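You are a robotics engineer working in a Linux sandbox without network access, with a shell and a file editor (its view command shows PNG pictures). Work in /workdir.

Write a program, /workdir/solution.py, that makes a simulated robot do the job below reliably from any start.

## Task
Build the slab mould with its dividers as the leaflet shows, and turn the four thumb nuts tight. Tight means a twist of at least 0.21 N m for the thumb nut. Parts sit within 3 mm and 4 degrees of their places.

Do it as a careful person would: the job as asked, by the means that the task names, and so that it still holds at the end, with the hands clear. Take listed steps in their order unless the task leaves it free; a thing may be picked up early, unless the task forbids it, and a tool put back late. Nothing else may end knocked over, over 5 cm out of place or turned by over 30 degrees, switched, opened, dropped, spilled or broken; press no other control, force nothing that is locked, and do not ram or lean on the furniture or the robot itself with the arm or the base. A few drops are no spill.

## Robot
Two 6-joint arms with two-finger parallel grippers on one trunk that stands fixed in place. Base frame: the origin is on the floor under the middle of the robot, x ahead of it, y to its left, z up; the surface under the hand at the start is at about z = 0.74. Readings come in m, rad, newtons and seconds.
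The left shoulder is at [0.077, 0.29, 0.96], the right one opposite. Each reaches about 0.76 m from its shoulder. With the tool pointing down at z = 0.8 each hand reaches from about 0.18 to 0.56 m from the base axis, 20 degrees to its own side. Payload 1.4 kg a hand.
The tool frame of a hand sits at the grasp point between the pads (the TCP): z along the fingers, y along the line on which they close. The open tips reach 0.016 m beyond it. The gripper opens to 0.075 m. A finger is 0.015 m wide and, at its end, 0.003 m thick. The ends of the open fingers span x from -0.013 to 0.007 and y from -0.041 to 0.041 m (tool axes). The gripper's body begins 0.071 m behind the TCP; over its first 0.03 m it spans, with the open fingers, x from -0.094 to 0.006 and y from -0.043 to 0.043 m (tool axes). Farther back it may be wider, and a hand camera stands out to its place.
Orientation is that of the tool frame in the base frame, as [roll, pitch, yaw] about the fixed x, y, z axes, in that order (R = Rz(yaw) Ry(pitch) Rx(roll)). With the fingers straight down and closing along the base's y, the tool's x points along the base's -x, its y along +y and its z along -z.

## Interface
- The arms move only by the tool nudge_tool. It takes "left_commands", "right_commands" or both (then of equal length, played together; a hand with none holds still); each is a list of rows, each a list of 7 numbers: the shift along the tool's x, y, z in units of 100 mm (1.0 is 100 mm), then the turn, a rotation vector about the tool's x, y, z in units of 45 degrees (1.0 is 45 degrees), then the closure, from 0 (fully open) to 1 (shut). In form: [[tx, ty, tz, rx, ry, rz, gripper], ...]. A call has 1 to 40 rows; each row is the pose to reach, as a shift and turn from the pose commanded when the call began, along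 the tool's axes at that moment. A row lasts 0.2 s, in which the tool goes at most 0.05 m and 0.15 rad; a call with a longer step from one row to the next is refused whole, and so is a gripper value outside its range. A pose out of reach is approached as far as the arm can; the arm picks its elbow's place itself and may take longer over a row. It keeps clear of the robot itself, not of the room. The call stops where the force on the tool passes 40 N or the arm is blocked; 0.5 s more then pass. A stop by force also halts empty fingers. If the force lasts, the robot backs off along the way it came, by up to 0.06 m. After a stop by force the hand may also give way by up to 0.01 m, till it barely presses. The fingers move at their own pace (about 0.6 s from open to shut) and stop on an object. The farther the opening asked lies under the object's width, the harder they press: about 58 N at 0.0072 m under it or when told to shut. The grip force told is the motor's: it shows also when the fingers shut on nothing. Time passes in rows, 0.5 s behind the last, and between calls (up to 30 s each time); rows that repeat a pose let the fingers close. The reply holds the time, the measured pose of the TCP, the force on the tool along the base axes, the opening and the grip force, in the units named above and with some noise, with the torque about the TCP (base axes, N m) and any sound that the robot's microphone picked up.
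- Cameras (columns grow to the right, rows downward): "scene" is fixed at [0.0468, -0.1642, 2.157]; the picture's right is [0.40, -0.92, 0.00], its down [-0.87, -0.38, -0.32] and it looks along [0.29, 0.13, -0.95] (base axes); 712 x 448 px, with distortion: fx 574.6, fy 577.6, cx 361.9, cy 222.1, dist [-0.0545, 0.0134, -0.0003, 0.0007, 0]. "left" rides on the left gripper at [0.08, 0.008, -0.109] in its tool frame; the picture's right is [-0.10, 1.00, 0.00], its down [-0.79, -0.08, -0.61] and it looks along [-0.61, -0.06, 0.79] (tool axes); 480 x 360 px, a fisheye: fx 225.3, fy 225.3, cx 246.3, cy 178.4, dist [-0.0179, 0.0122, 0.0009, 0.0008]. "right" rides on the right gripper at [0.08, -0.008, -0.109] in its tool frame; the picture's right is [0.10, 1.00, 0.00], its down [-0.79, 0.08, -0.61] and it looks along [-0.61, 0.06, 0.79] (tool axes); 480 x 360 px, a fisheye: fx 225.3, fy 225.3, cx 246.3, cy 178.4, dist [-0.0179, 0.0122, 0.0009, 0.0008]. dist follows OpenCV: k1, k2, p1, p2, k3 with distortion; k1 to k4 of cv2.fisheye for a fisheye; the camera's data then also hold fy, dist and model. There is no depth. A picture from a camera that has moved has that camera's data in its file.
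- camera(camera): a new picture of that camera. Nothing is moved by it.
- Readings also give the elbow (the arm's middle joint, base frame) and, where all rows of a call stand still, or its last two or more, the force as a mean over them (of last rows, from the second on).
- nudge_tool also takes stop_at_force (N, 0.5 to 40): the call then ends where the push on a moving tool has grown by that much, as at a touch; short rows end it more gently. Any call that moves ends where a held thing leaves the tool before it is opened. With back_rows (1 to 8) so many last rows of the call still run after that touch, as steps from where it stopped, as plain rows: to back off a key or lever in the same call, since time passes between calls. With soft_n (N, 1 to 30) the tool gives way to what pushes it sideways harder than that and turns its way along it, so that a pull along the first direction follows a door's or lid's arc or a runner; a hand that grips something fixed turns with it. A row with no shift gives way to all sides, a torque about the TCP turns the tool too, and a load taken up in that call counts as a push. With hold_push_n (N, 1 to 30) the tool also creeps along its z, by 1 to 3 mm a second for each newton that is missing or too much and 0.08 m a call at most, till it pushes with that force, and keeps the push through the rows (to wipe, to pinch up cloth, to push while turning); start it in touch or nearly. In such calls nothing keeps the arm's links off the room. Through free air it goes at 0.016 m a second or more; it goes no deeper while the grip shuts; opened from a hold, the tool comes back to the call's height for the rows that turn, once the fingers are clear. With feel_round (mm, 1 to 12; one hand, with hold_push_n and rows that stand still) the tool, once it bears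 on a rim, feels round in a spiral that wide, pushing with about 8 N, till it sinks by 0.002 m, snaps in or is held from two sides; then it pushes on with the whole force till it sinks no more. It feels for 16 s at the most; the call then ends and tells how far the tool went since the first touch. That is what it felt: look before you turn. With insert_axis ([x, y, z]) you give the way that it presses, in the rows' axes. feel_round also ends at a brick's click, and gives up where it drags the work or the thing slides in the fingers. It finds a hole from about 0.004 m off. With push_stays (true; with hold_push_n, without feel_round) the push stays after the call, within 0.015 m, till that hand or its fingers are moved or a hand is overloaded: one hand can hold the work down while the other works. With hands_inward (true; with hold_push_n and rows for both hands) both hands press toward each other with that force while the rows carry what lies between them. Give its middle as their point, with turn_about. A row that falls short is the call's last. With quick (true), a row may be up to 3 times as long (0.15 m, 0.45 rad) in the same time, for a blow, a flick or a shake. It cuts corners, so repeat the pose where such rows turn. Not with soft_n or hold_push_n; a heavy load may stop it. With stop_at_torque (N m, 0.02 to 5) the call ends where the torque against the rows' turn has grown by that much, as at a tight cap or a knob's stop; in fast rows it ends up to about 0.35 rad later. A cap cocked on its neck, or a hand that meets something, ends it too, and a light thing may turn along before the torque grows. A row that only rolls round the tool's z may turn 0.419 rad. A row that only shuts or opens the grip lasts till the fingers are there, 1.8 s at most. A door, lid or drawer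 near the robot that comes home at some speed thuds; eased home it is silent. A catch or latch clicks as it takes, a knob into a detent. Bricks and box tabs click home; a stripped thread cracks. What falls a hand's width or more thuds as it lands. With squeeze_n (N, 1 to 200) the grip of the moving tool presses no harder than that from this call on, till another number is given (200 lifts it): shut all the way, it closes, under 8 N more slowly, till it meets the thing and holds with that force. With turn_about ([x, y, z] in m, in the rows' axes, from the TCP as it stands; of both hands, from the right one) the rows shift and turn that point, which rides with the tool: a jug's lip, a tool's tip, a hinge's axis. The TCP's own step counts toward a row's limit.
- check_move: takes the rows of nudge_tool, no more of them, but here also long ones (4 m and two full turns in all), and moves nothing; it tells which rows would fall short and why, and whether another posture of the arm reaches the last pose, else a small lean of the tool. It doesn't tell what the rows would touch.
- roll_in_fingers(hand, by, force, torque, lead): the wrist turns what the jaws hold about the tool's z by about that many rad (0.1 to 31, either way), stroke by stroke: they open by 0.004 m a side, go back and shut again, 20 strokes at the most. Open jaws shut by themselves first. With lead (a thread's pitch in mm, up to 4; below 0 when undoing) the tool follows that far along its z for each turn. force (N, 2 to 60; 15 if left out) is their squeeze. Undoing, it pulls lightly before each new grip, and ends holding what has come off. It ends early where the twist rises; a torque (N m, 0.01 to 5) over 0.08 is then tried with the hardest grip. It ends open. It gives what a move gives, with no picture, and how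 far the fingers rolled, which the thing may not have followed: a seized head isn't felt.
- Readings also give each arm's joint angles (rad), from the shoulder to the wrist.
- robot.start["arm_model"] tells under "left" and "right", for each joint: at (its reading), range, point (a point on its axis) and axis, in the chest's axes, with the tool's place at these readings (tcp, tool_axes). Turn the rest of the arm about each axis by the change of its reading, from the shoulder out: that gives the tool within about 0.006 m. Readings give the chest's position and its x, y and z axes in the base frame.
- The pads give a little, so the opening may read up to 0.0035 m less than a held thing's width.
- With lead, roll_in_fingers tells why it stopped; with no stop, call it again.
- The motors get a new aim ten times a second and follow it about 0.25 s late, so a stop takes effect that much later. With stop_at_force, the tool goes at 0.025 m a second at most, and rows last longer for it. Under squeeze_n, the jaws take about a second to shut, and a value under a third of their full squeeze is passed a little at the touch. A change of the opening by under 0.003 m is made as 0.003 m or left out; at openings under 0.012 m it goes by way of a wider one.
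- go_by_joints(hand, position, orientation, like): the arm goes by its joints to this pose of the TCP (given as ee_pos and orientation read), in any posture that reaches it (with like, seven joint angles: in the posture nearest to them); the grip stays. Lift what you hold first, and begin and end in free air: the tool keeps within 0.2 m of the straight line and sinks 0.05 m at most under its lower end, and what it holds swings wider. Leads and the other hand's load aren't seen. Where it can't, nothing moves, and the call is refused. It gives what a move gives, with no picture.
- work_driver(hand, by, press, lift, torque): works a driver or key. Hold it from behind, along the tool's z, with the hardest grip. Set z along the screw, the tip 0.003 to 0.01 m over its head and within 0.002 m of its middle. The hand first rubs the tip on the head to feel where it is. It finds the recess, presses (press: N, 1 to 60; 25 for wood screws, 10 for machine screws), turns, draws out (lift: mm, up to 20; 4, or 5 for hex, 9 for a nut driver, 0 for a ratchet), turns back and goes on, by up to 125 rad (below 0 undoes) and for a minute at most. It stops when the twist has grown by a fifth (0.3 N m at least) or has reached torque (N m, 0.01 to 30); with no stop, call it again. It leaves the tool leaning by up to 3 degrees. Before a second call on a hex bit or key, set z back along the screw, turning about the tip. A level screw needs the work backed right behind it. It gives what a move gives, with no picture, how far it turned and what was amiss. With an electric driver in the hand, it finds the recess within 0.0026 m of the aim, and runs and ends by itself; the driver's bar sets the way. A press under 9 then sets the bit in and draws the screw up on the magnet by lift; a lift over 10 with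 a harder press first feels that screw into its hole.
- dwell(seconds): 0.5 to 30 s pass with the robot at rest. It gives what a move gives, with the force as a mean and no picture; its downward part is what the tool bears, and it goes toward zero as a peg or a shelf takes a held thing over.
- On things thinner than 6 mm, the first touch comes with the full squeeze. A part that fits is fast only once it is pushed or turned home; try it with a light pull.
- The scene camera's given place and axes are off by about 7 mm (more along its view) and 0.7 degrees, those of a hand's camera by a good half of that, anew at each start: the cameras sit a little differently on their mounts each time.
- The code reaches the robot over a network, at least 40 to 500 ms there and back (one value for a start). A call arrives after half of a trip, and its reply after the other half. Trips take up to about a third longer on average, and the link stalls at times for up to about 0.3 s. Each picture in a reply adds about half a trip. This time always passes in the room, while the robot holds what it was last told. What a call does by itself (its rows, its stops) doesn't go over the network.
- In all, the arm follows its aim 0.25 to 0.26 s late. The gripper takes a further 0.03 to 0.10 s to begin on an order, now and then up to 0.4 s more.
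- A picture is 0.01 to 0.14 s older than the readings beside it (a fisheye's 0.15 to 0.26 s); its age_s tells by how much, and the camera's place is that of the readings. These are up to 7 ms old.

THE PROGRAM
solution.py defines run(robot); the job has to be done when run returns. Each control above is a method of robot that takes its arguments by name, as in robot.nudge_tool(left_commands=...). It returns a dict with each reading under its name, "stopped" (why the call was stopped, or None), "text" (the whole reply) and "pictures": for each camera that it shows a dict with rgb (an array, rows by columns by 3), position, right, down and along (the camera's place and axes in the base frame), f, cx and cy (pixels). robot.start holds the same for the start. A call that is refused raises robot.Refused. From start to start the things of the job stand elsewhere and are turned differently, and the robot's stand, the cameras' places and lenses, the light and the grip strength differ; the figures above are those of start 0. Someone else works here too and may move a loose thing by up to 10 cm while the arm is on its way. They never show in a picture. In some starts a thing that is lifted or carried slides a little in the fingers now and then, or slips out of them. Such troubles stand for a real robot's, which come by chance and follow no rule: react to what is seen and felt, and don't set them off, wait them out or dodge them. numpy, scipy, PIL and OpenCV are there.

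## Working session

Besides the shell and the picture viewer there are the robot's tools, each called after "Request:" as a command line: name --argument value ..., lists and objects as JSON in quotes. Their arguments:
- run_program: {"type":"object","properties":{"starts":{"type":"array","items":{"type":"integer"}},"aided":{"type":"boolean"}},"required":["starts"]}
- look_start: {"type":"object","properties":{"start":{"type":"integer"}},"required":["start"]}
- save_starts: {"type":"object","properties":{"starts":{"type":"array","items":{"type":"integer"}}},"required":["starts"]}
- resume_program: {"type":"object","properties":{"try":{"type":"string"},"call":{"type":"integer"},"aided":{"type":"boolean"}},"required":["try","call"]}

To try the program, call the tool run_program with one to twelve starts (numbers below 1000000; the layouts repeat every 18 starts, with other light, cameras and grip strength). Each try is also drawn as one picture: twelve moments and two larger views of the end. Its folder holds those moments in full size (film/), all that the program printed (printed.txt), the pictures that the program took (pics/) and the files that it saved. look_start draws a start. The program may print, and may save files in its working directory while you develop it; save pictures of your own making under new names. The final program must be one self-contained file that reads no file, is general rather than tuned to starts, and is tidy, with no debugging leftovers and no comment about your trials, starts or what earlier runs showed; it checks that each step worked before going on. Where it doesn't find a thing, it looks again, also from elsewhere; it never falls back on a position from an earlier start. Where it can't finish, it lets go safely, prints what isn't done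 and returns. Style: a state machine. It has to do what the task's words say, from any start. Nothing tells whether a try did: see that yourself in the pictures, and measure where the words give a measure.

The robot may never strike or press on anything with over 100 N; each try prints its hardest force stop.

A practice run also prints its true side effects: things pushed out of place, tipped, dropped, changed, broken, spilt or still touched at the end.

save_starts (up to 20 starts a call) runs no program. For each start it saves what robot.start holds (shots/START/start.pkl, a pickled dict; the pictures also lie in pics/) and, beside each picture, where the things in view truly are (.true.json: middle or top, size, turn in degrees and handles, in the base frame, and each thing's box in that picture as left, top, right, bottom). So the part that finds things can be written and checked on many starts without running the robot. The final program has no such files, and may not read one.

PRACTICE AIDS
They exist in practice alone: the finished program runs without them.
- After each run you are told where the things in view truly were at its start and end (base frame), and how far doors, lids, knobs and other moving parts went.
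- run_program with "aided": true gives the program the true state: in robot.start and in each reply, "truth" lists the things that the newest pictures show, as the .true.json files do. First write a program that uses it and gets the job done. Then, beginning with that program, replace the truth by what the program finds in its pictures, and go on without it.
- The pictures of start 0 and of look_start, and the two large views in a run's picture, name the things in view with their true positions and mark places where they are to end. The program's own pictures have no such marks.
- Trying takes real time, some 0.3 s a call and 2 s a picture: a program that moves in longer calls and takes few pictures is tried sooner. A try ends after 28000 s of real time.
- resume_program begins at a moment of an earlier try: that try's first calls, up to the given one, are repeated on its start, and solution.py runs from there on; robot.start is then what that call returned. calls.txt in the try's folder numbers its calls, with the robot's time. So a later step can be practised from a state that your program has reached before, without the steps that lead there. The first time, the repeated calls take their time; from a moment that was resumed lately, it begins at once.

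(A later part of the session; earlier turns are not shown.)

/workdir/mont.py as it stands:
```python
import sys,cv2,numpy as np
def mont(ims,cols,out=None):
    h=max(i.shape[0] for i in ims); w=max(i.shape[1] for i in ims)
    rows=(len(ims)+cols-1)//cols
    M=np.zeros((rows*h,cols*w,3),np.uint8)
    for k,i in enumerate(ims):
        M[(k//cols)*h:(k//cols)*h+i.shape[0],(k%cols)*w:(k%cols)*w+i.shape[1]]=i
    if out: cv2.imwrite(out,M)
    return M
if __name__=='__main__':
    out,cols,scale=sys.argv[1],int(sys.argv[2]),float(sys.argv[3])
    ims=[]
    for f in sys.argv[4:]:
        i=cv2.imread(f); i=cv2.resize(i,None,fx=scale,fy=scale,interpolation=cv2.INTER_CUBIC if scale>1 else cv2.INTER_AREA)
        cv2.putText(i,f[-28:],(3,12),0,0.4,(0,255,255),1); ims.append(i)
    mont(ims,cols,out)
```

View /workdir/v/a.png

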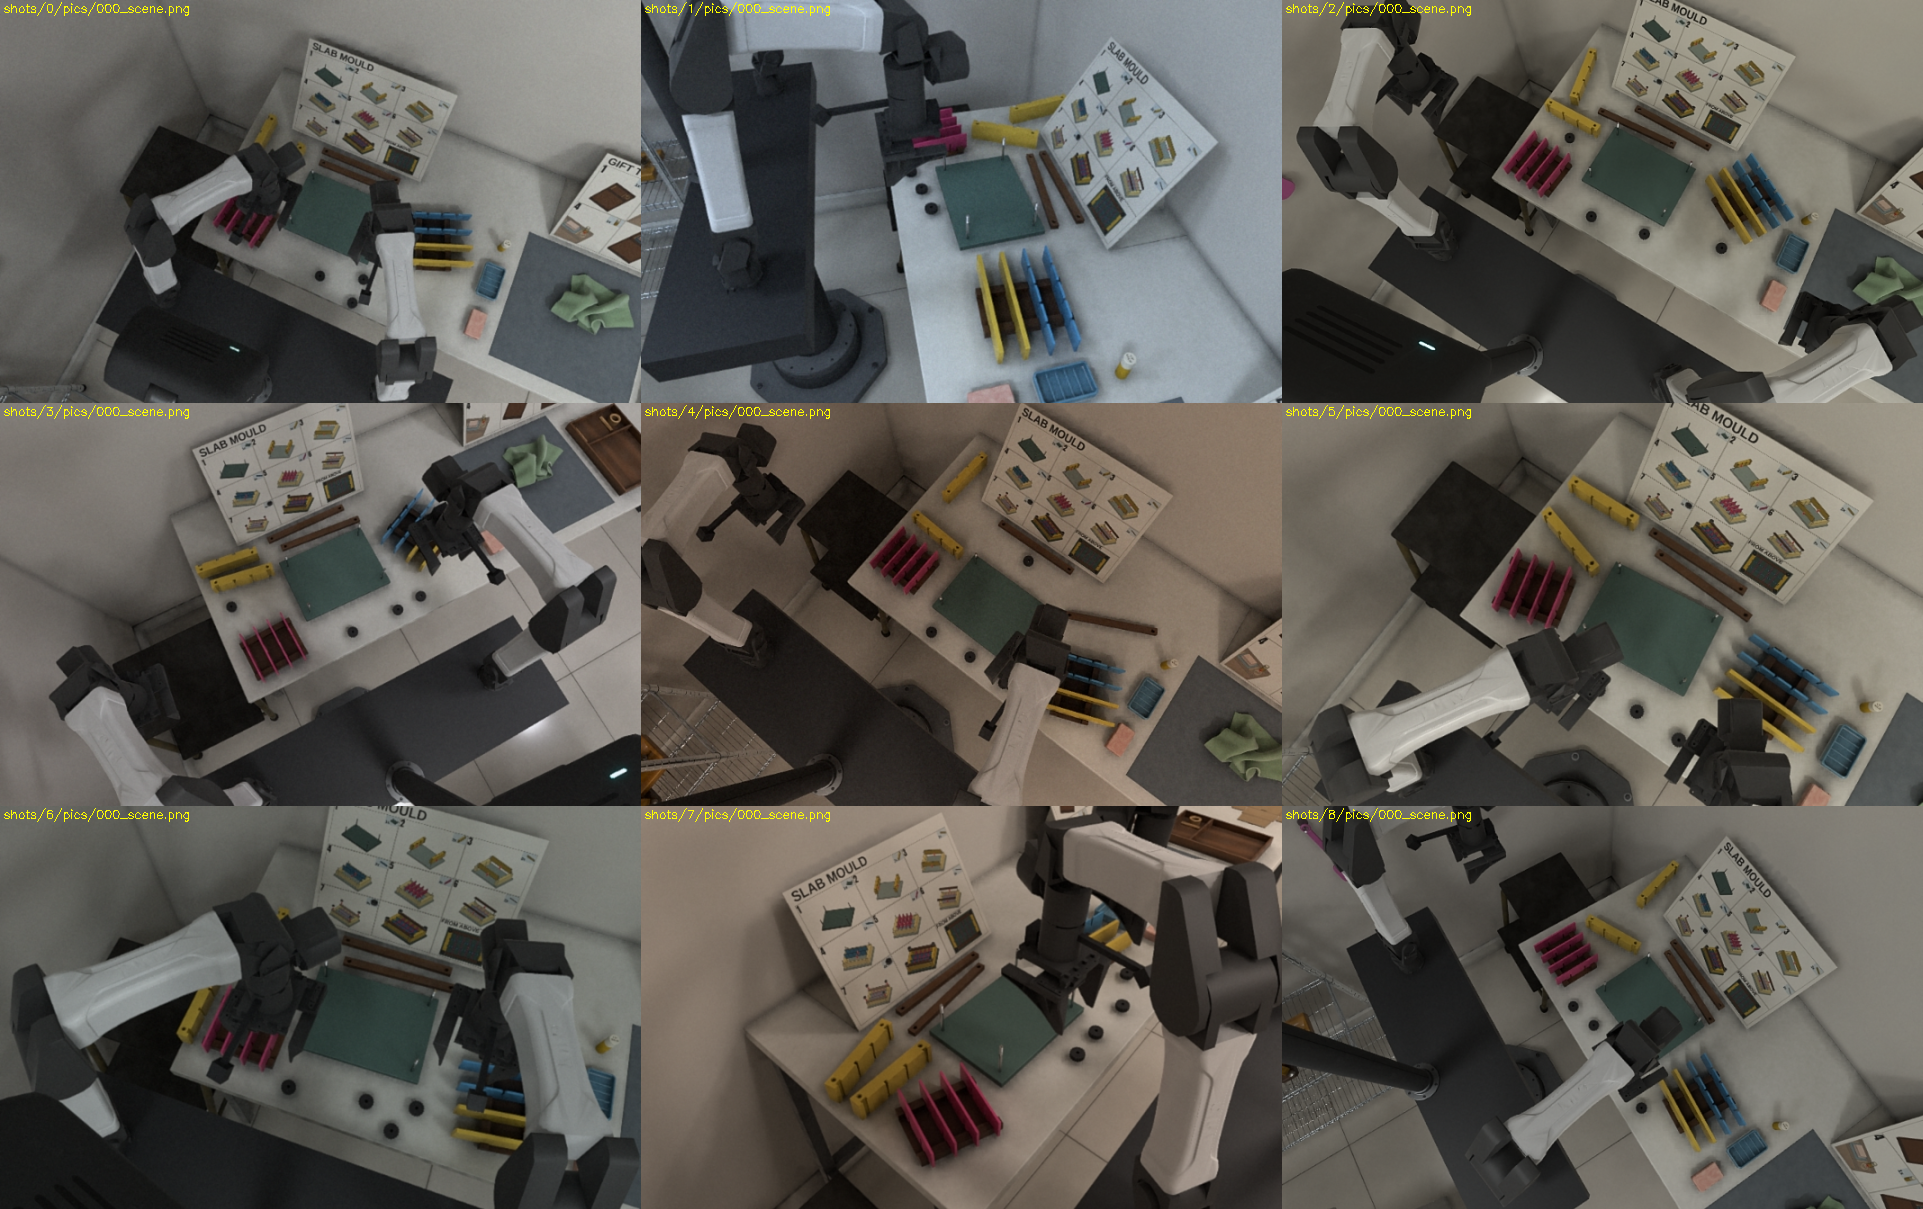

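View /workdir/v/b.png

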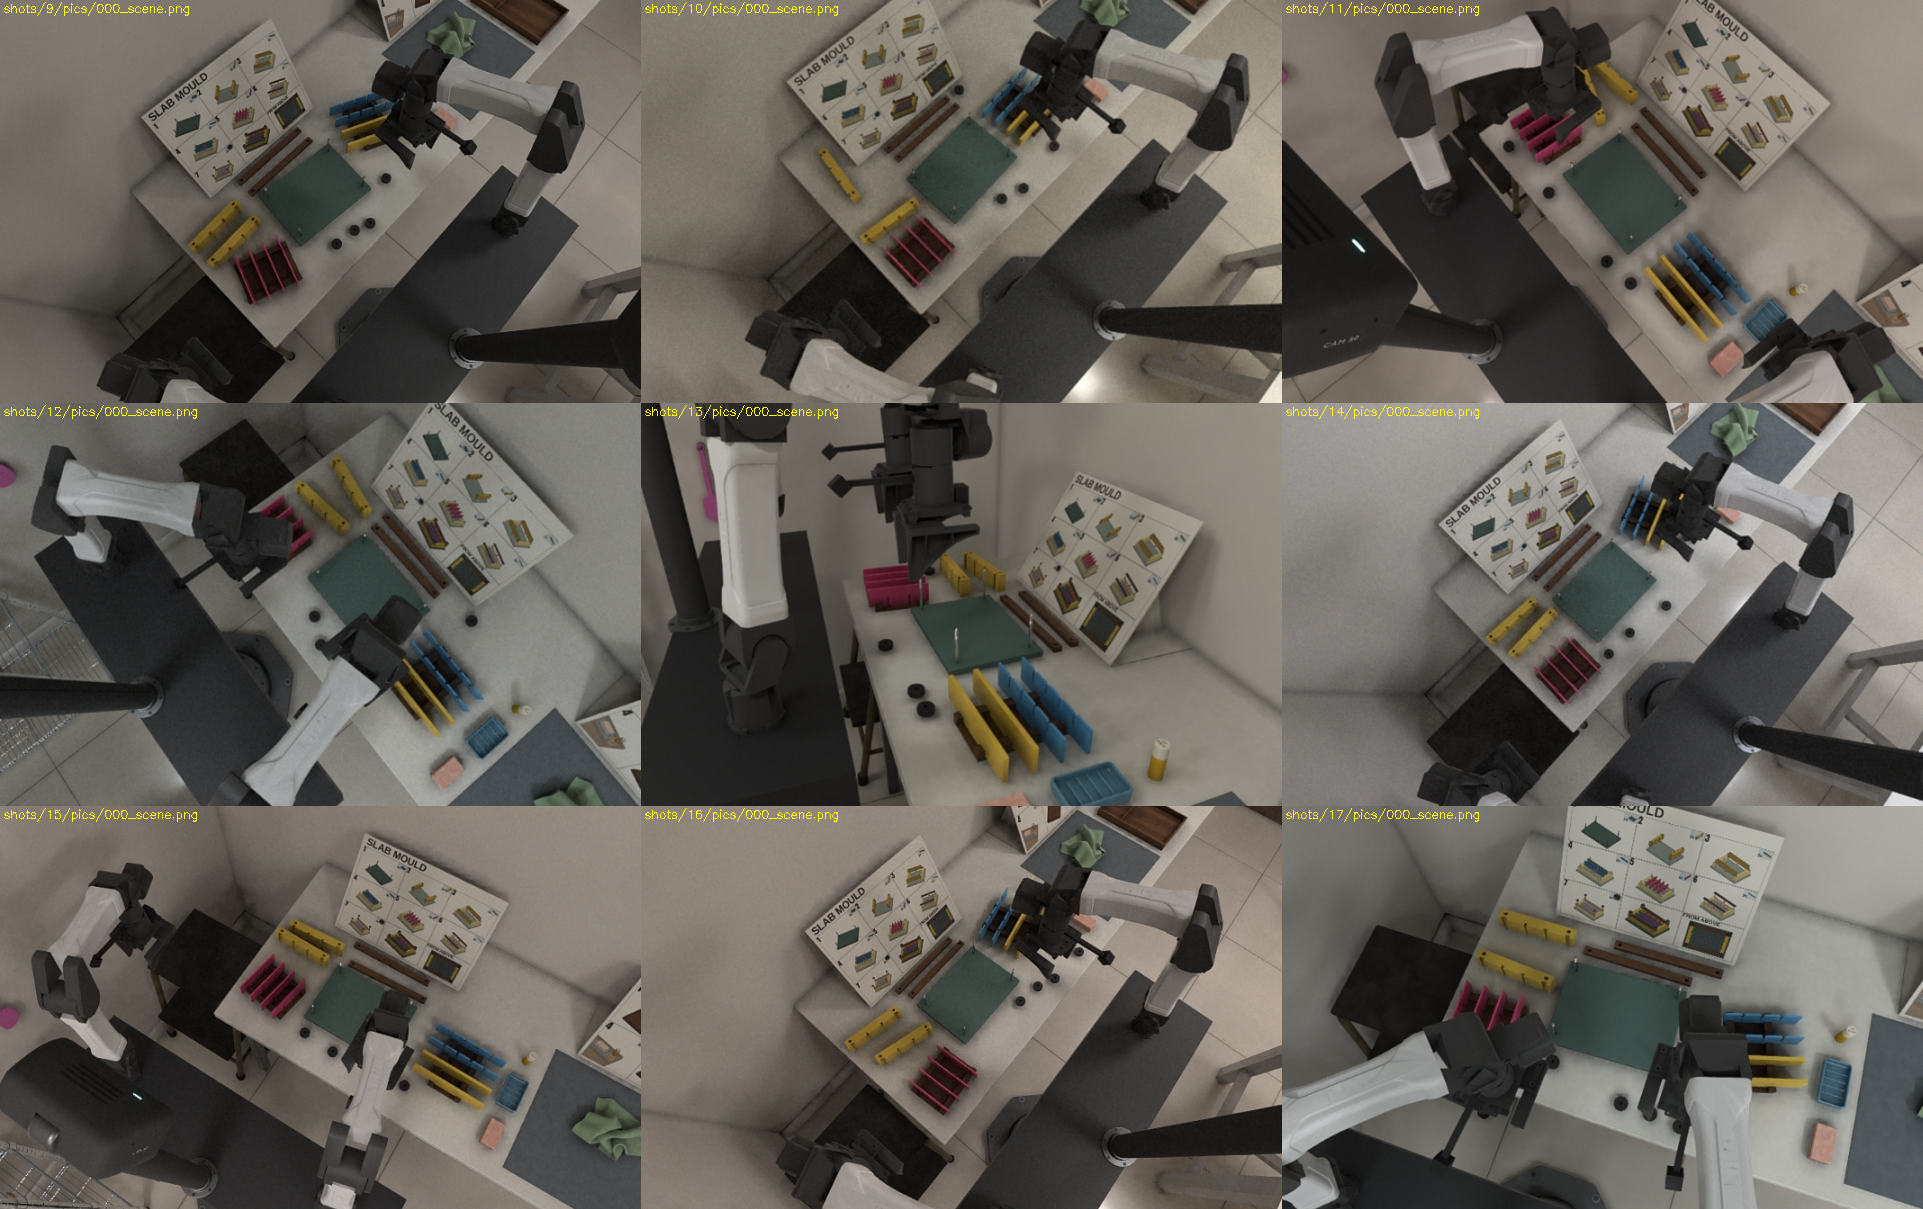

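```bash
cd /workdir; cat > tr.py <<'E'
import json,numpy as np
def truth(s):
    out=[]
    for c in ['scene','left','right']:
        for t in json.load(open(f'/workdir/shots/{s}/pics/000_{c}.true.json'))['things']:
            if not any(o['name']==t['name'] and o['centre']==t['centre'] for o in out): out.append(t)
    return sorted(out,key=lambda t:(t['name'],t['centre']))
if __name__=='__main__':
  for s in range(18):
    T=truth(s)
    print('---',s)
    for n in sorted(set(t['name'] for t in T)):
        print('  ',n[:12].ljust(12),' '.join(f"({t['centre'][0]:.3f},{t['centre'][1]:.3f},{t['yaw']:.0f})" for t in T if t['name']==n), set((tuple(t['size']),tuple(t['foot_top_z'])) for t in T if t['name']==n) if s<3 else '')
E
python3 tr.py; python3 - <<'E'
import sys; sys.path.insert(0,'/workdir')
from tr import truth
for n in sorted(set(t['name'] for t in truth(0))):
    print(n,set((tuple(t['size']),tuple(t['foot_top_z'])) for s in range(18) for t in truth(s) if t['name']==n))
E
```

```text
--- 0
   clamp bar    (0.591,-0.007,-89) (0.628,0.000,-90) {((0.248, 0.018, 0.012), (0.74, 0.752))}
   grooved end  (0.522,0.196,170) (0.570,0.300,-179) {((0.176, 0.023, 0.045), (0.74, 0.785))}
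   long divider (0.520,-0.267,-69) (0.562,-0.251,-69) {((0.205, 0.004, 0.045), (0.746, 0.791))}
   short divide (0.339,0.177,-7) (0.344,0.216,-7) (0.348,0.256,-7) (0.353,0.296,-7) {((0.139, 0.004, 0.045), (0.746, 0.791))}
   side wall    (0.437,-0.300,-69) (0.479,-0.284,-69) {((0.205, 0.008, 0.045), (0.746, 0.791))}
   slab mould b (0.457,-0.002,-90) {((0.262, 0.19, 0.089), (0.74, 0.829))}
   thumb nut    (0.248,-0.136,-173) (0.279,-0.025,-43) (0.304,-0.233,-83) {((0.028, 0.028, 0.016), (0.74, 0.756))}
--- 1
   clamp bar    (0.679,-0.103,-96) (0.728,-0.100,-90) {((0.248, 0.018, 0.012), (0.74, 0.752))}
   grooved end  (0.647,0.099,151) (0.776,0.193,-170) {((0.176, 0.023, 0.045), (0.74, 0.785))}
   long divider (0.559,-0.402,-94) (0.604,-0.405,-94) {((0.205, 0.004, 0.045), (0.746, 0.791))}
   short divide (0.458,0.200,7) (0.462,0.161,7) (0.467,0.121,7) (0.472,0.081,7) {((0.139, 0.004, 0.045), (0.746, 0.791))}
   side wall    (0.469,-0.396,-94) (0.514,-0.399,-94) {((0.205, 0.008, 0.045), (0.746, 0.791))}
   slab mould b (0.542,-0.108,-89) {((0.262, 0.19, 0.089), (0.74, 0.829))}
   thumb nut    (0.354,0.220,68) (0.400,-0.046,-148) (0.411,-0.114,-80) {((0.028, 0.028, 0.016), (0.74, 0.756))}
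--- 2
   clamp bar    (0.621,0.078,93) (0.674,-0.013,-91) {((0.248, 0.018, 0.012), (0.74, 0.752))}
   grooved end  (0.548,0.250,-90) (0.683,0.295,12) {((0.176, 0.023, 0.045), (0.74, 0.785))}
   long divider (0.599,-0.304,-122) (0.637,-0.328,-122) {((0.205, 0.004, 0.045), (0.746, 0.791))}
   short divide (0.370,0.197,-5) (0.373,0.237,-5) (0.376,0.277,-5) (0.380,0.317,-5) {((0.139, 0.004, 0.045), (0.746, 0.791))}
   side wall    (0.523,-0.257,-122) (0.561,-0.281,-122) {((0.205, 0.008, 0.045), (0.746, 0.791))}
   slab mould b (0.495,0.000,-90) {((0.262, 0.19, 0.089), (0.74, 0.829))}
   thumb nut    (0.355,-0.095,40) (0.425,-0.290,-26) (0.493,0.228,18) {((0.028, 0.028, 0.016), (0.74, 0.756))}
--- 3
   clamp bar    (0.630,-0.125,-94) (0.678,-0.100,-90) 
   grooved end  (0.597,0.134,-99) (0.658,0.155,83) 
   long divider (0.521,-0.378,-65) (0.562,-0.359,-65) 
   short divide (0.376,0.200,3) (0.378,0.160,3) (0.380,0.120,3) (0.382,0.080,3) 
   side wall    (0.440,-0.417,-65) (0.480,-0.398,-65) 
   slab mould b (0.500,-0.104,-91) 
   thumb nut    (0.324,-0.212,115) (0.324,-0.071,100) (0.538,0.197,-79) 
--- 4
   clamp bar    (0.669,-0.335,-64) (0.728,-0.050,-90) 
   grooved end  (0.585,0.187,-94) (0.776,0.237,177) 
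   long divider (0.492,-0.345,-69) (0.534,-0.329,-69) 
   short divide (0.468,0.150,-1) (0.469,0.190,-1) (0.470,0.230,-1) (0.471,0.270,-1) 
   side wall    (0.408,-0.376,-69) (0.450,-0.361,-69) 
   slab mould b (0.508,-0.059,-91) 
   thumb nut    (0.360,0.030,46) (0.368,-0.199,166) (0.369,-0.091,-23) 
--- 5
   clamp bar    (0.689,0.061,-93) (0.728,0.100,-90) 
   grooved end  (0.599,0.352,-106) (0.716,0.345,-89) 
   long divider (0.596,-0.183,-92) (0.641,-0.185,-92) 
   short divide (0.450,0.411,14) (0.459,0.372,14) (0.469,0.333,14) (0.479,0.294,14) 
   side wall    (0.506,-0.181,-92) (0.551,-0.182,-92) 
   slab mould b (0.543,0.105,-84) 
   thumb nut    (0.374,0.117,157) (0.384,-0.074,-57) (0.398,-0.132,53) 
--- 6
   clamp bar    (0.584,-0.069,-87) (0.628,-0.050,-90) 
   grooved end  (0.382,0.299,-1) (0.552,0.209,-176) 
   long divider (0.391,-0.344,-83) (0.436,-0.338,-83) 
   short divide (0.355,0.130,0) (0.355,0.170,0) (0.355,0.210,0) (0.355,0.250,0) 
   side wall    (0.302,-0.355,-83) (0.347,-0.349,-83) 
   slab mould b (0.454,-0.035,-89) 
   thumb nut    (0.258,-0.144,-1) (0.296,-0.083,-56) (0.315,-0.179,-77) 
--- 7
   clamp bar    (0.630,0.072,-84) (0.678,0.050,-90) 
   grooved end  (0.554,0.303,-90) (0.631,0.311,-77) 
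   long divider (0.531,-0.253,-100) (0.575,-0.260,-100) 
   short divide (0.405,0.239,-21) (0.420,0.276,-21) (0.434,0.313,-21) (0.449,0.350,-21) 
   side wall    (0.442,-0.238,-100) (0.487,-0.245,-100) 
   slab mould b (0.490,0.047,-92) 
   thumb nut    (0.335,-0.140,-81) (0.336,0.031,-72) (0.339,-0.040,105) 
--- 8
   clamp bar    (0.686,-0.119,-93) (0.728,-0.100,-90) 
   grooved end  (0.582,0.127,-64) (0.792,0.201,17) 
   long divider (0.542,-0.400,-95) (0.587,-0.404,-95) 
   short divide (0.432,0.206,2) (0.433,0.166,2) (0.434,0.126,2) (0.435,0.086,2) 
   side wall    (0.452,-0.392,-95) (0.497,-0.396,-95) 
   slab mould b (0.551,-0.114,-87) 
   thumb nut    (0.382,-0.330,-67) (0.392,-0.074,-67) (0.413,-0.247,-173) 
--- 9
   clamp bar    (0.630,-0.050,-90) (0.678,-0.050,-90) 
   grooved end  (0.550,0.196,-87) (0.620,0.204,-87) 
   long divider (0.562,-0.348,-115) (0.603,-0.367,-115) 
   short divide (0.409,0.134,-20) (0.423,0.171,-20) (0.436,0.209,-20) (0.450,0.247,-20) 
   side wall    (0.480,-0.311,-115) (0.521,-0.330,-115) 
   slab mould b (0.498,-0.059,-96) 
   thumb nut    (0.324,-0.100,-87) (0.341,-0.055,-93) (0.351,0.007,46) 
--- 10
   clamp bar    (0.638,-0.053,-90) (0.678,-0.050,-90) 
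   grooved end  (0.509,0.201,-97) (0.708,0.215,173) 
   long divider (0.518,-0.304,-86) (0.563,-0.301,-86) 
   short divide (0.395,0.261,1) (0.396,0.181,1) (0.396,0.221,1) (0.397,0.141,1) 
   side wall    (0.428,-0.311,-86) (0.473,-0.308,-86) 
   slab mould b (0.486,-0.046,-87) 
   thumb nut    (0.323,-0.124,-117) (0.345,-0.060,108) (0.671,-0.215,88) 
--- 11
   clamp bar    (0.556,0.089,-92) (0.605,0.110,-92) 
   grooved end  (0.525,0.350,69) (0.601,0.352,94) 
   long divider (0.410,-0.200,-91) (0.455,-0.201,-91) 
   short divide (0.368,0.284,-3) (0.370,0.324,-3) (0.373,0.364,-3) (0.375,0.404,-3) 
   side wall    (0.320,-0.197,-91) (0.365,-0.198,-91) 
   slab mould b (0.417,0.088,-92) 
   thumb nut    (0.268,0.372,179) (0.270,0.205,-141) (0.278,-0.096,39) 
--- 12
   clamp bar    (0.639,-0.104,-89) (0.678,-0.100,-90) 
   grooved end  (0.556,0.137,-83) (0.653,0.136,-100) 
   long divider (0.506,-0.378,-91) (0.551,-0.378,-91) 
   short divide (0.424,0.096,0) (0.424,0.136,0) (0.424,0.176,0) (0.424,0.216,0) 
   side wall    (0.416,-0.377,-91) (0.461,-0.377,-91) 
   slab mould b (0.507,-0.114,-90) 
   thumb nut    (0.333,-0.140,-12) (0.346,-0.203,-23) (0.365,-0.075,-151) 
--- 13
   clamp bar    (0.582,-0.006,-87) (0.628,0.000,-90) 
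   grooved end  (0.498,0.250,-90) (0.576,0.245,-81) 
   long divider (0.440,-0.297,-87) (0.485,-0.295,-87) 
   short divide (0.338,0.164,-5) (0.341,0.204,-5) (0.345,0.244,-5) (0.348,0.284,-5) 
   side wall    (0.351,-0.303,-87) (0.395,-0.300,-87) 
   slab mould b (0.453,-0.007,-88) 
   thumb nut    (0.273,-0.008,-25) (0.296,-0.224,-173) (0.452,0.318,-92) 
--- 14
   clamp bar    (0.632,-0.052,-89) (0.678,-0.050,-90) 
   grooved end  (0.554,0.188,-88) (0.625,0.205,-93) 
   long divider (0.577,-0.325,-70) (0.619,-0.309,-70) 
   short divide (0.404,0.136,-2) (0.406,0.176,-2) (0.407,0.216,-2) (0.409,0.256,-2) 
   side wall    (0.493,-0.356,-70) (0.535,-0.340,-70) 
   slab mould b (0.495,-0.050,-90) 
   thumb nut    (0.352,-0.005,8) (0.355,0.082,-147) (0.424,-0.356,-90) 
--- 15
   clamp bar    (0.670,-0.117,-88) (0.728,-0.100,-90) 
   grooved end  (0.631,0.147,-92) (0.680,0.128,-88) 
   long divider (0.566,-0.405,-92) (0.611,-0.406,-92) 
   short divide (0.468,0.091,-10) (0.475,0.131,-10) (0.481,0.170,-10) (0.488,0.210,-10) 
   side wall    (0.476,-0.402,-92) (0.521,-0.404,-92) 
   slab mould b (0.545,-0.100,-90) 
   thumb nut    (0.396,-0.247,-7) (0.412,0.003,-48) (0.424,-0.304,-162) 
--- 16
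   clamp bar    (0.639,-0.115,-89) (0.678,-0.100,-90) 
   grooved end  (0.541,0.129,-105) (0.641,0.153,-101) 
   long divider (0.578,-0.386,-78) (0.622,-0.377,-78) 
   short divide (0.387,0.192,4) (0.389,0.153,4) (0.392,0.113,4) (0.394,0.073,4) 
   side wall    (0.490,-0.405,-78) (0.534,-0.396,-78) 
   slab mould b (0.508,-0.114,-90) 
   thumb nut    (0.336,-0.322,73) (0.360,-0.267,8) (0.371,-0.193,92) 
--- 17
   clamp bar    (0.680,-0.050,-90) (0.717,-0.110,91) 
   grooved end  (0.578,0.195,-94) (0.690,0.187,-89) 
   long divider (0.589,-0.324,-74) (0.632,-0.312,-74) 
   short divide (0.447,0.272,3) (0.449,0.232,3) (0.451,0.192,3) (0.452,0.152,3) 
   side wall    (0.503,-0.349,-74) (0.546,-0.337,-74) 
   slab mould b (0.553,-0.043,-88) 
   thumb nut    (0.374,-0.233,159) (0.380,-0.108,148) (0.417,0.051,-64) 
clamp bar {((0.248, 0.018, 0.012), (0.74, 0.752))}
grooved end wall {((0.176, 0.023, 0.045), (0.74, 0.785))}
long divider {((0.205, 0.004, 0.045), (0.746, 0.791))}
short divider {((0.139, 0.004, 0.045), (0.746, 0.791))}
side wall {((0.205, 0.008, 0.045), (0.746, 0.791))}
slab mould base {((0.262, 0.19, 0.089), (0.74, 0.829))}
thumb nut {((0.028, 0.028, 0.016), (0.74, 0.756))}
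```

```bash
cd /workdir; cat > solution.py <<'E'
import numpy as np, os, sys, pickle
from scipy.spatial.transform import Rotation as Ro
def pose(r,h):
    return np.array(r[h+'_ee_pos']), Ro.from_euler('xyz',r[h+'_orientation']).as_matrix()
R0=np.diag([-1.,1,-1])
def run(robot):
    print(os.getcwd(), os.listdir('.'), os.path.exists('/workdir/mont.py'), sys.version, os.cpu_count())
    print([a for a in dir(robot) if not a.startswith('_')])
    st={'r':robot.start}
    cmd={h:pose(robot.start,h) for h in ('left','right')}
    def go(h,p,R,g=0):
        p0,Rc=cmd[h]; p=np.array(p,float)
        d=Rc.T@(p-p0); w=Ro.from_matrix(Rc.T@R).as_rotvec()
        n=int(max(np.linalg.norm(d)/0.04,np.linalg.norm(w)/0.13,1))+1
        rows=[list(d*10*k/n)+list(w/(np.pi/4)*k/n)+[g] for k in range(1,n+1)]
        r=robot.nudge_tool(**{h+'_commands':rows})
        cmd[h]=(p,R); st['r']=r
        pm,Rm=pose(r,h)
        print('go',h,p,'err',np.round(pm-p,4),np.round(np.degrees(Ro.from_matrix(Rm@R.T).as_rotvec()),2),r['stopped'],list(r['pictures']),r['t'],r[h+'_wrist_force'])
        return r
    def Rt(yaw,pitch): return Ro.from_euler('z',yaw,degrees=True).as_matrix()@Ro.from_euler('y',-pitch,degrees=True).as_matrix()@R0
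    r=go('right',[0.3,-0.4,1.0],R0)
    print(r['text']); print(r.keys()); print(r.get('truth'))
    for p,yaw,pitch in [([0.55,0.1,0.98],0,20),([0.62,0.1,0.98],0,30),([0.62,0.0,0.93],0,30),([0.62,-0.1,0.93],0,30),([0.62,0.1,0.9],0,30),([0.62,0.0,0.87],0,20),([0.62,-0.1,0.87],0,20),([0.5,0.0,0.9],0,0),([0.5,0.25,0.86],0,0),([0.36,0.25,0.86],0,0)]:
        go('left',p,Rt(yaw,pitch))
        r=robot.camera(camera='left')
    print(r['text'])
    go('left',[0.3,0.4,1.0],R0)
    for p,yaw,pitch in [([0.5,-0.28,0.9],0,0),([0.55,-0.28,0.85],20,0),([0.3,-0.1,0.85],0,0)]:
        go('right',p,Rt(yaw,pitch))
        r=robot.camera(camera='right')
    go('right',[0.3,-0.4,1.0],R0)
    robot.camera(camera='scene')
E
```

```text
(no output)
```

Request:
run_program --starts '[0]' --aided true

```text
start 0: the program ran to its end; ended at 35 s after 30 calls; force stops 0; side effects: none; picture: runs/003_start0/film.png
truly, at the start (base frame, m): slab mould base middle [0.457, -0.002, 0.784], turned -90.0 degrees; grooved end wall middle [0.522, 0.196, 0.762], turned 170.0 degrees; side wall middle [0.437, -0.3, 0.768], turned -69.0 degrees; long divider middle [0.52, -0.267, 0.768], turned -69.0 degrees; clamp bar middle [0.591, -0.007, 0.746], turned -89.0 degrees; grooved end wall middle [0.57, 0.3, 0.762], turned -179.0 degrees; side wall middle [0.479, -0.284, 0.768], turned -69.0 degrees; long divider middle [0.562, -0.251, 0.768], turned -69.0 degrees; clamp bar middle [0.628, 0.0, 0.746], turned -90.0 degrees; short divider middle [0.353, 0.296, 0.768], turned -7.0 degrees; short divider middle [0.348, 0.256, 0.768], turned -7.0 degrees; short divider middle [0.344, 0.216, 0.768], turned -7.0 degrees; short divider middle [0.339, 0.177, 0.768], turned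 -7.0 degrees; thumb nut middle [0.279, -0.025, 0.748], turned -43.0 degrees; thumb nut middle [0.304, -0.233, 0.748], turned -83.0 degrees; thumb nut middle [0.248, -0.136, 0.748], turned -173.0 degrees
truly, at the end (base frame, m): slab mould base middle [0.457, -0.002, 0.784], turned -90.0 degrees; grooved end wall middle [0.522, 0.196, 0.762], turned 170.0 degrees; side wall middle [0.437, -0.3, 0.768], turned -69.0 degrees; long divider middle [0.52, -0.267, 0.768], turned -69.0 degrees; clamp bar middle [0.591, -0.007, 0.746], turned -89.0 degrees; grooved end wall middle [0.57, 0.3, 0.762], turned -179.0 degrees; side wall middle [0.479, -0.284, 0.768], turned -69.0 degrees; long divider middle [0.562, -0.251, 0.768], turned -69.0 degrees; clamp bar middle [0.628, 0.0, 0.746], turned -90.0 degrees; short divider middle [0.353, 0.296, 0.768], turned -7.0 degrees; short divider middle [0.348, 0.256, 0.768], turned -7.0 degrees; short divider middle [0.344, 0.216, 0.768], turned -7.0 degrees; short divider middle [0.339, 0.177, 0.768], turned -7.0 degrees; thumb nut middle [0.279, -0.025, 0.748], turned -43.0 degrees; thumb nut middle [0.304, -0.233, 0.748], turned -83.0 degrees; thumb nut middle [0.248, -0.136, 0.748], turned -173.0 degrees
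foot_top_z': [0.746, 0.791]}, {'name': 'short divider', 'centre': [0.348, 0.256, 0.768], 'size': [0.139, 0.004, 0.045], 'yaw': -7.0, 'tilt': 0, 'foot_top_z': [0.746, 0.791]}, {'name': 'short divider', 'centre': [0.344, 0.216, 0.768], 'size': [0.139, 0.004, 0.045], 'yaw': -7.0, 'tilt': 0, 'foot_top_z': [0.746, 0.791]}, {'name': 'short divider', 'centre': [0.339, 0.177, 0.768], 'size': [0.139, 0.004, 0.045], 'yaw': -7.0, 'tilt': 0, 'foot_top_z': [0.746, 0.791]}, {'name': 'thumb nut', 'centre': [0.279, -0.025, 0.748], 'size': [0.028, 0.028, 0.016], 'yaw': -43.0, 'tilt': 0, 'foot_top_z': [0.74, 0.756]}, {'name': 'thumb nut', 'centre': [0.304, -0.233, 0.748], 'size': [0.028, 0.028, 0.016], 'yaw': -83.0, 'tilt': 0, 'foot_top_z': [0.74, 0.756]}, {'name': 'thumb nut', 'centre': [0.248, -0.136, 0.748], 'size': [0.028, 0.028, 0.016], 'yaw': -173.0, 'tilt': 0, 'foot_top_z': [0.74, 0.756]}]
go left [0.55 0.1  0.98] err [-0.043   0.0035  0.0015] [-0.42  3.1   0.07] None [] 4.2 [0.0, -0.4, 0.1]
go left [0.62 0.1  0.98] err [-1.029e-01  3.800e-03 -1.000e-04] [-0.59 11.38  0.13] None [] 5.8 [-1.3, 0.0, -0.7]
go left [0.62 0.   0.93] err [-0.1116  0.0614  0.0284] [-0.44 11.49 -0.29] None [] 7.5 [0.2, 0.1, 1.4]
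go left [ 0.62 -0.1   0.93] err [-0.1112  0.1588  0.0279] [-0.54 11.32 -0.34] None [] 9.0 [0.1, 0.7, 0.0]
go left [0.62 0.1  0.9 ] err [-0.1151  0.1598  0.0251] [-0.23 11.66  0.29] None [] 11.6 [1.7, -0.6, -0.1]
go left [0.62 0.   0.87] err [-0.1224  0.1613  0.0299] [-0.31 11.06 -0.11] None [] 13.5 [-3.1, 1.1, -0.6]
go left [ 0.62 -0.1   0.87] err [-0.1234  0.1602  0.0289] [-0.48 11.   -0.09] None [] 15.4 [0.1, 0.3, 0.1]
go left [0.5 0.  0.9] err [-0.1086  0.1546  0.0438] [-0.08  9.68 -0.08] None [] 17.6 [2.4, -0.5, 1.0]
go left [0.5  0.25 0.86] err [-0.1153  0.1539  0.0449] [-0.5   9.91  0.13] None [] 20.3 [-2.1, -0.4, -1.1]
go left [0.36 0.25 0.86] err [-0.1116  0.1527  0.0701] [-0.5   9.91  0.13] None [] 22.4 [0.6, -0.3, -0.4]
taken
go left [0.3 0.4 1. ] err [-0.0699  0.0845  0.0065] [-0.34  9.63  0.23] None [] 24.6 [-0.8, 0.0, -0.3]
go right [ 0.5  -0.28  0.9 ] err [ 0.0013 -0.0007  0.0014] [ 0.04 -0.52  0.32] None [] 26.8 [-2.1, -1.3, -0.2]
go right [ 0.55 -0.28  0.85] err [-0.0176 -0.0004  0.0213] [ 0.18 -1.44 -9.02] None [] 28.5 [-2.7, -0.3, -0.7]
go right [ 0.3  -0.1   0.85] err [0.0084 0.0339 0.0199] [ 0.05  0.23 -8.28] None [] 31.4 [-0.6, -0.7, -0.3]
go right [ 0.3 -0.4  1. ] err [-0.0398  0.039   0.0182] [-0.35 -0.32 -9.09] None [] 34.6 [-2.0, -0.3, -0.4]
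```

```bash
cd /workdir; ls runs/003_start0 runs/003_start0/pics; cut -c1-300 runs/003_start0/printed.txt | head -32; cat runs/003_start0/calls.txt | cut -c1-150 | head -8; python3 mont.py v/a.png 4 1 runs/003_start0/pics/*_{left,right}.png
```

```text
runs/003_start0:
calls.txt
film
film.png
pics
printed.txt
solution.py

runs/003_start0/pics:
000_left.json
000_left.png
000_right.json
000_right.png
000_scene.json
000_scene.png
003_left.json
003_left.png
006_left.json
006_left.png
008_left.json
008_left.png
010_left.json
010_left.png
013_left.json
013_left.png
015_left.json
015_left.png
017_left.json
017_left.png
020_left.json
020_left.png
022_left.json
022_left.png
024_left.json
024_left.png
028_right.json
028_right.png
031_right.json
031_right.png
033_right.json
033_right.png
036_scene.json
036_scene.png
/workdir/runs/003_start0 ['.link', 'solution.py', 'printed.txt', 'pics'] True 3.13.15 (main, Aug  5 2026, 12:25:43) [GCC 15.3.0] 2
['Refused', 'start']
go right [ 0.3 -0.4  1. ] err [-0.0021  0.0022  0.    ] [-0.43  0.23 -0.2 ] None [] 2.1 [-1.9, 1.1, -1.4]
t: 2.1
left_ee_pos: [0.3087, 0.1261, 0.9844]
left_orientation: [-3.135, 0.0, 3.136]
left_wrist_force: [0.1, -0.5, -0.7]
left_ft_torque: [-0.01, 0.0, 0.01]
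left_gripper_width: 0.0749
left_gripper_force: 0.1
left_joint angles: [0.534, 0.26, 0.0, 1.515, 1.365, 1.566, 0.529]
left_elbow: [0.135, 0.255, 1.2149]
right_ee_pos: [0.2979, -0.3978, 1.0]
right_orientation: [-3.134, -0.004, 3.138]
right_wrist_force: [-1.9, 1.1, -1.4]
right_ft_torque: [-0.01, 0.04, 0.02]
right_gripper_width: 0.0749
right_gripper_force: 0.2
right_joint angles: [-0.332, 0.103, 0.0, 1.639, 1.4, 1.578, -0.326]
right_elbow: [0.1043, -0.3152, 1.2229]
right joints allow a turn about the tool's z of: [2.443, -1.745]
chest position: [0.0003, 0.0003, 0.9598]
chest axes: [[1.0, 0.0, 0.0], [0.0, 1.0, 0.0], [0.0, 0.0, 1.0]]
dict_keys(['stopped', 'text', 't', 'left_ee_pos', 'left_orientation', 'left_wrist_force', 'left_ft_torque', 'left_gripper_width', 'left_gripper_force', 'left_joint angles', 'left_elbow', 'right_ee_pos', 'right_orientation', 'right_wrist_force', 'right_ft_torque', 'right_gripper_width', 'right_grippe
[{'name': 'slab mould base', 'centre': [0.457, -0.002, 0.784], 'size': [0.262, 0.19, 0.089], 'yaw': -90.0, 'tilt': 0, 'foot_top_z': [0.74, 0.829]}, {'name': 'grooved end wall', 'centre': [0.522, 0.196, 0.762], 'size': [0.176, 0.023, 0.045], 'yaw': 170.0, 'tilt': 0, 'foot_top_z': [0.74, 0.785]}, {'na
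go left [0.55 0.1  0.98] err [-0.043   0.0035  0.0015] [-0.42  3.1   0.07] None [] 4.2 [0.0, -0.4, 0.1]
go left [0.62 0.1  0.98] err [-1.029e-01  3.800e-03 -1.000e-04] [-0.59 11.38  0.13] None [] 5.8 [-1.3, 0.0, -0.7]
go left [0.62 0.   0.93] err [-0.1116  0.0614  0.0284] [-0.44 11.49 -0.29] None [] 7.5 [0.2, 0.1, 1.4]
go left [ 0.62 -0.1   0.93] err [-0.1112  0.1588  0.0279] [-0.54 11.32 -0.34] None [] 9.0 [0.1, 0.7, 0.0]
go left [0.62 0.1  0.9 ] err [-0.1151  0.1598  0.0251] [-0.23 11.66  0.29] None [] 11.6 [1.7, -0.6, -0.1]
go left [0.62 0.   0.87] err [-0.1224  0.1613  0.0299] [-0.31 11.06 -0.11] None [] 13.5 [-3.1, 1.1, -0.6]
go left [ 0.62 -0.1   0.87] err [-0.1234  0.1602  0.0289] [-0.48 11.   -0.09] None [] 15.4 [0.1, 0.3, 0.1]
1 2.1 s nudge_tool
2 4.2 s nudge_tool
3 4.6 s camera
4 5.8 s nudge_tool
5 6.1 s camera
6 7.5 s nudge_tool
7 7.8 s camera
8 9.0 s nudge_tool
```

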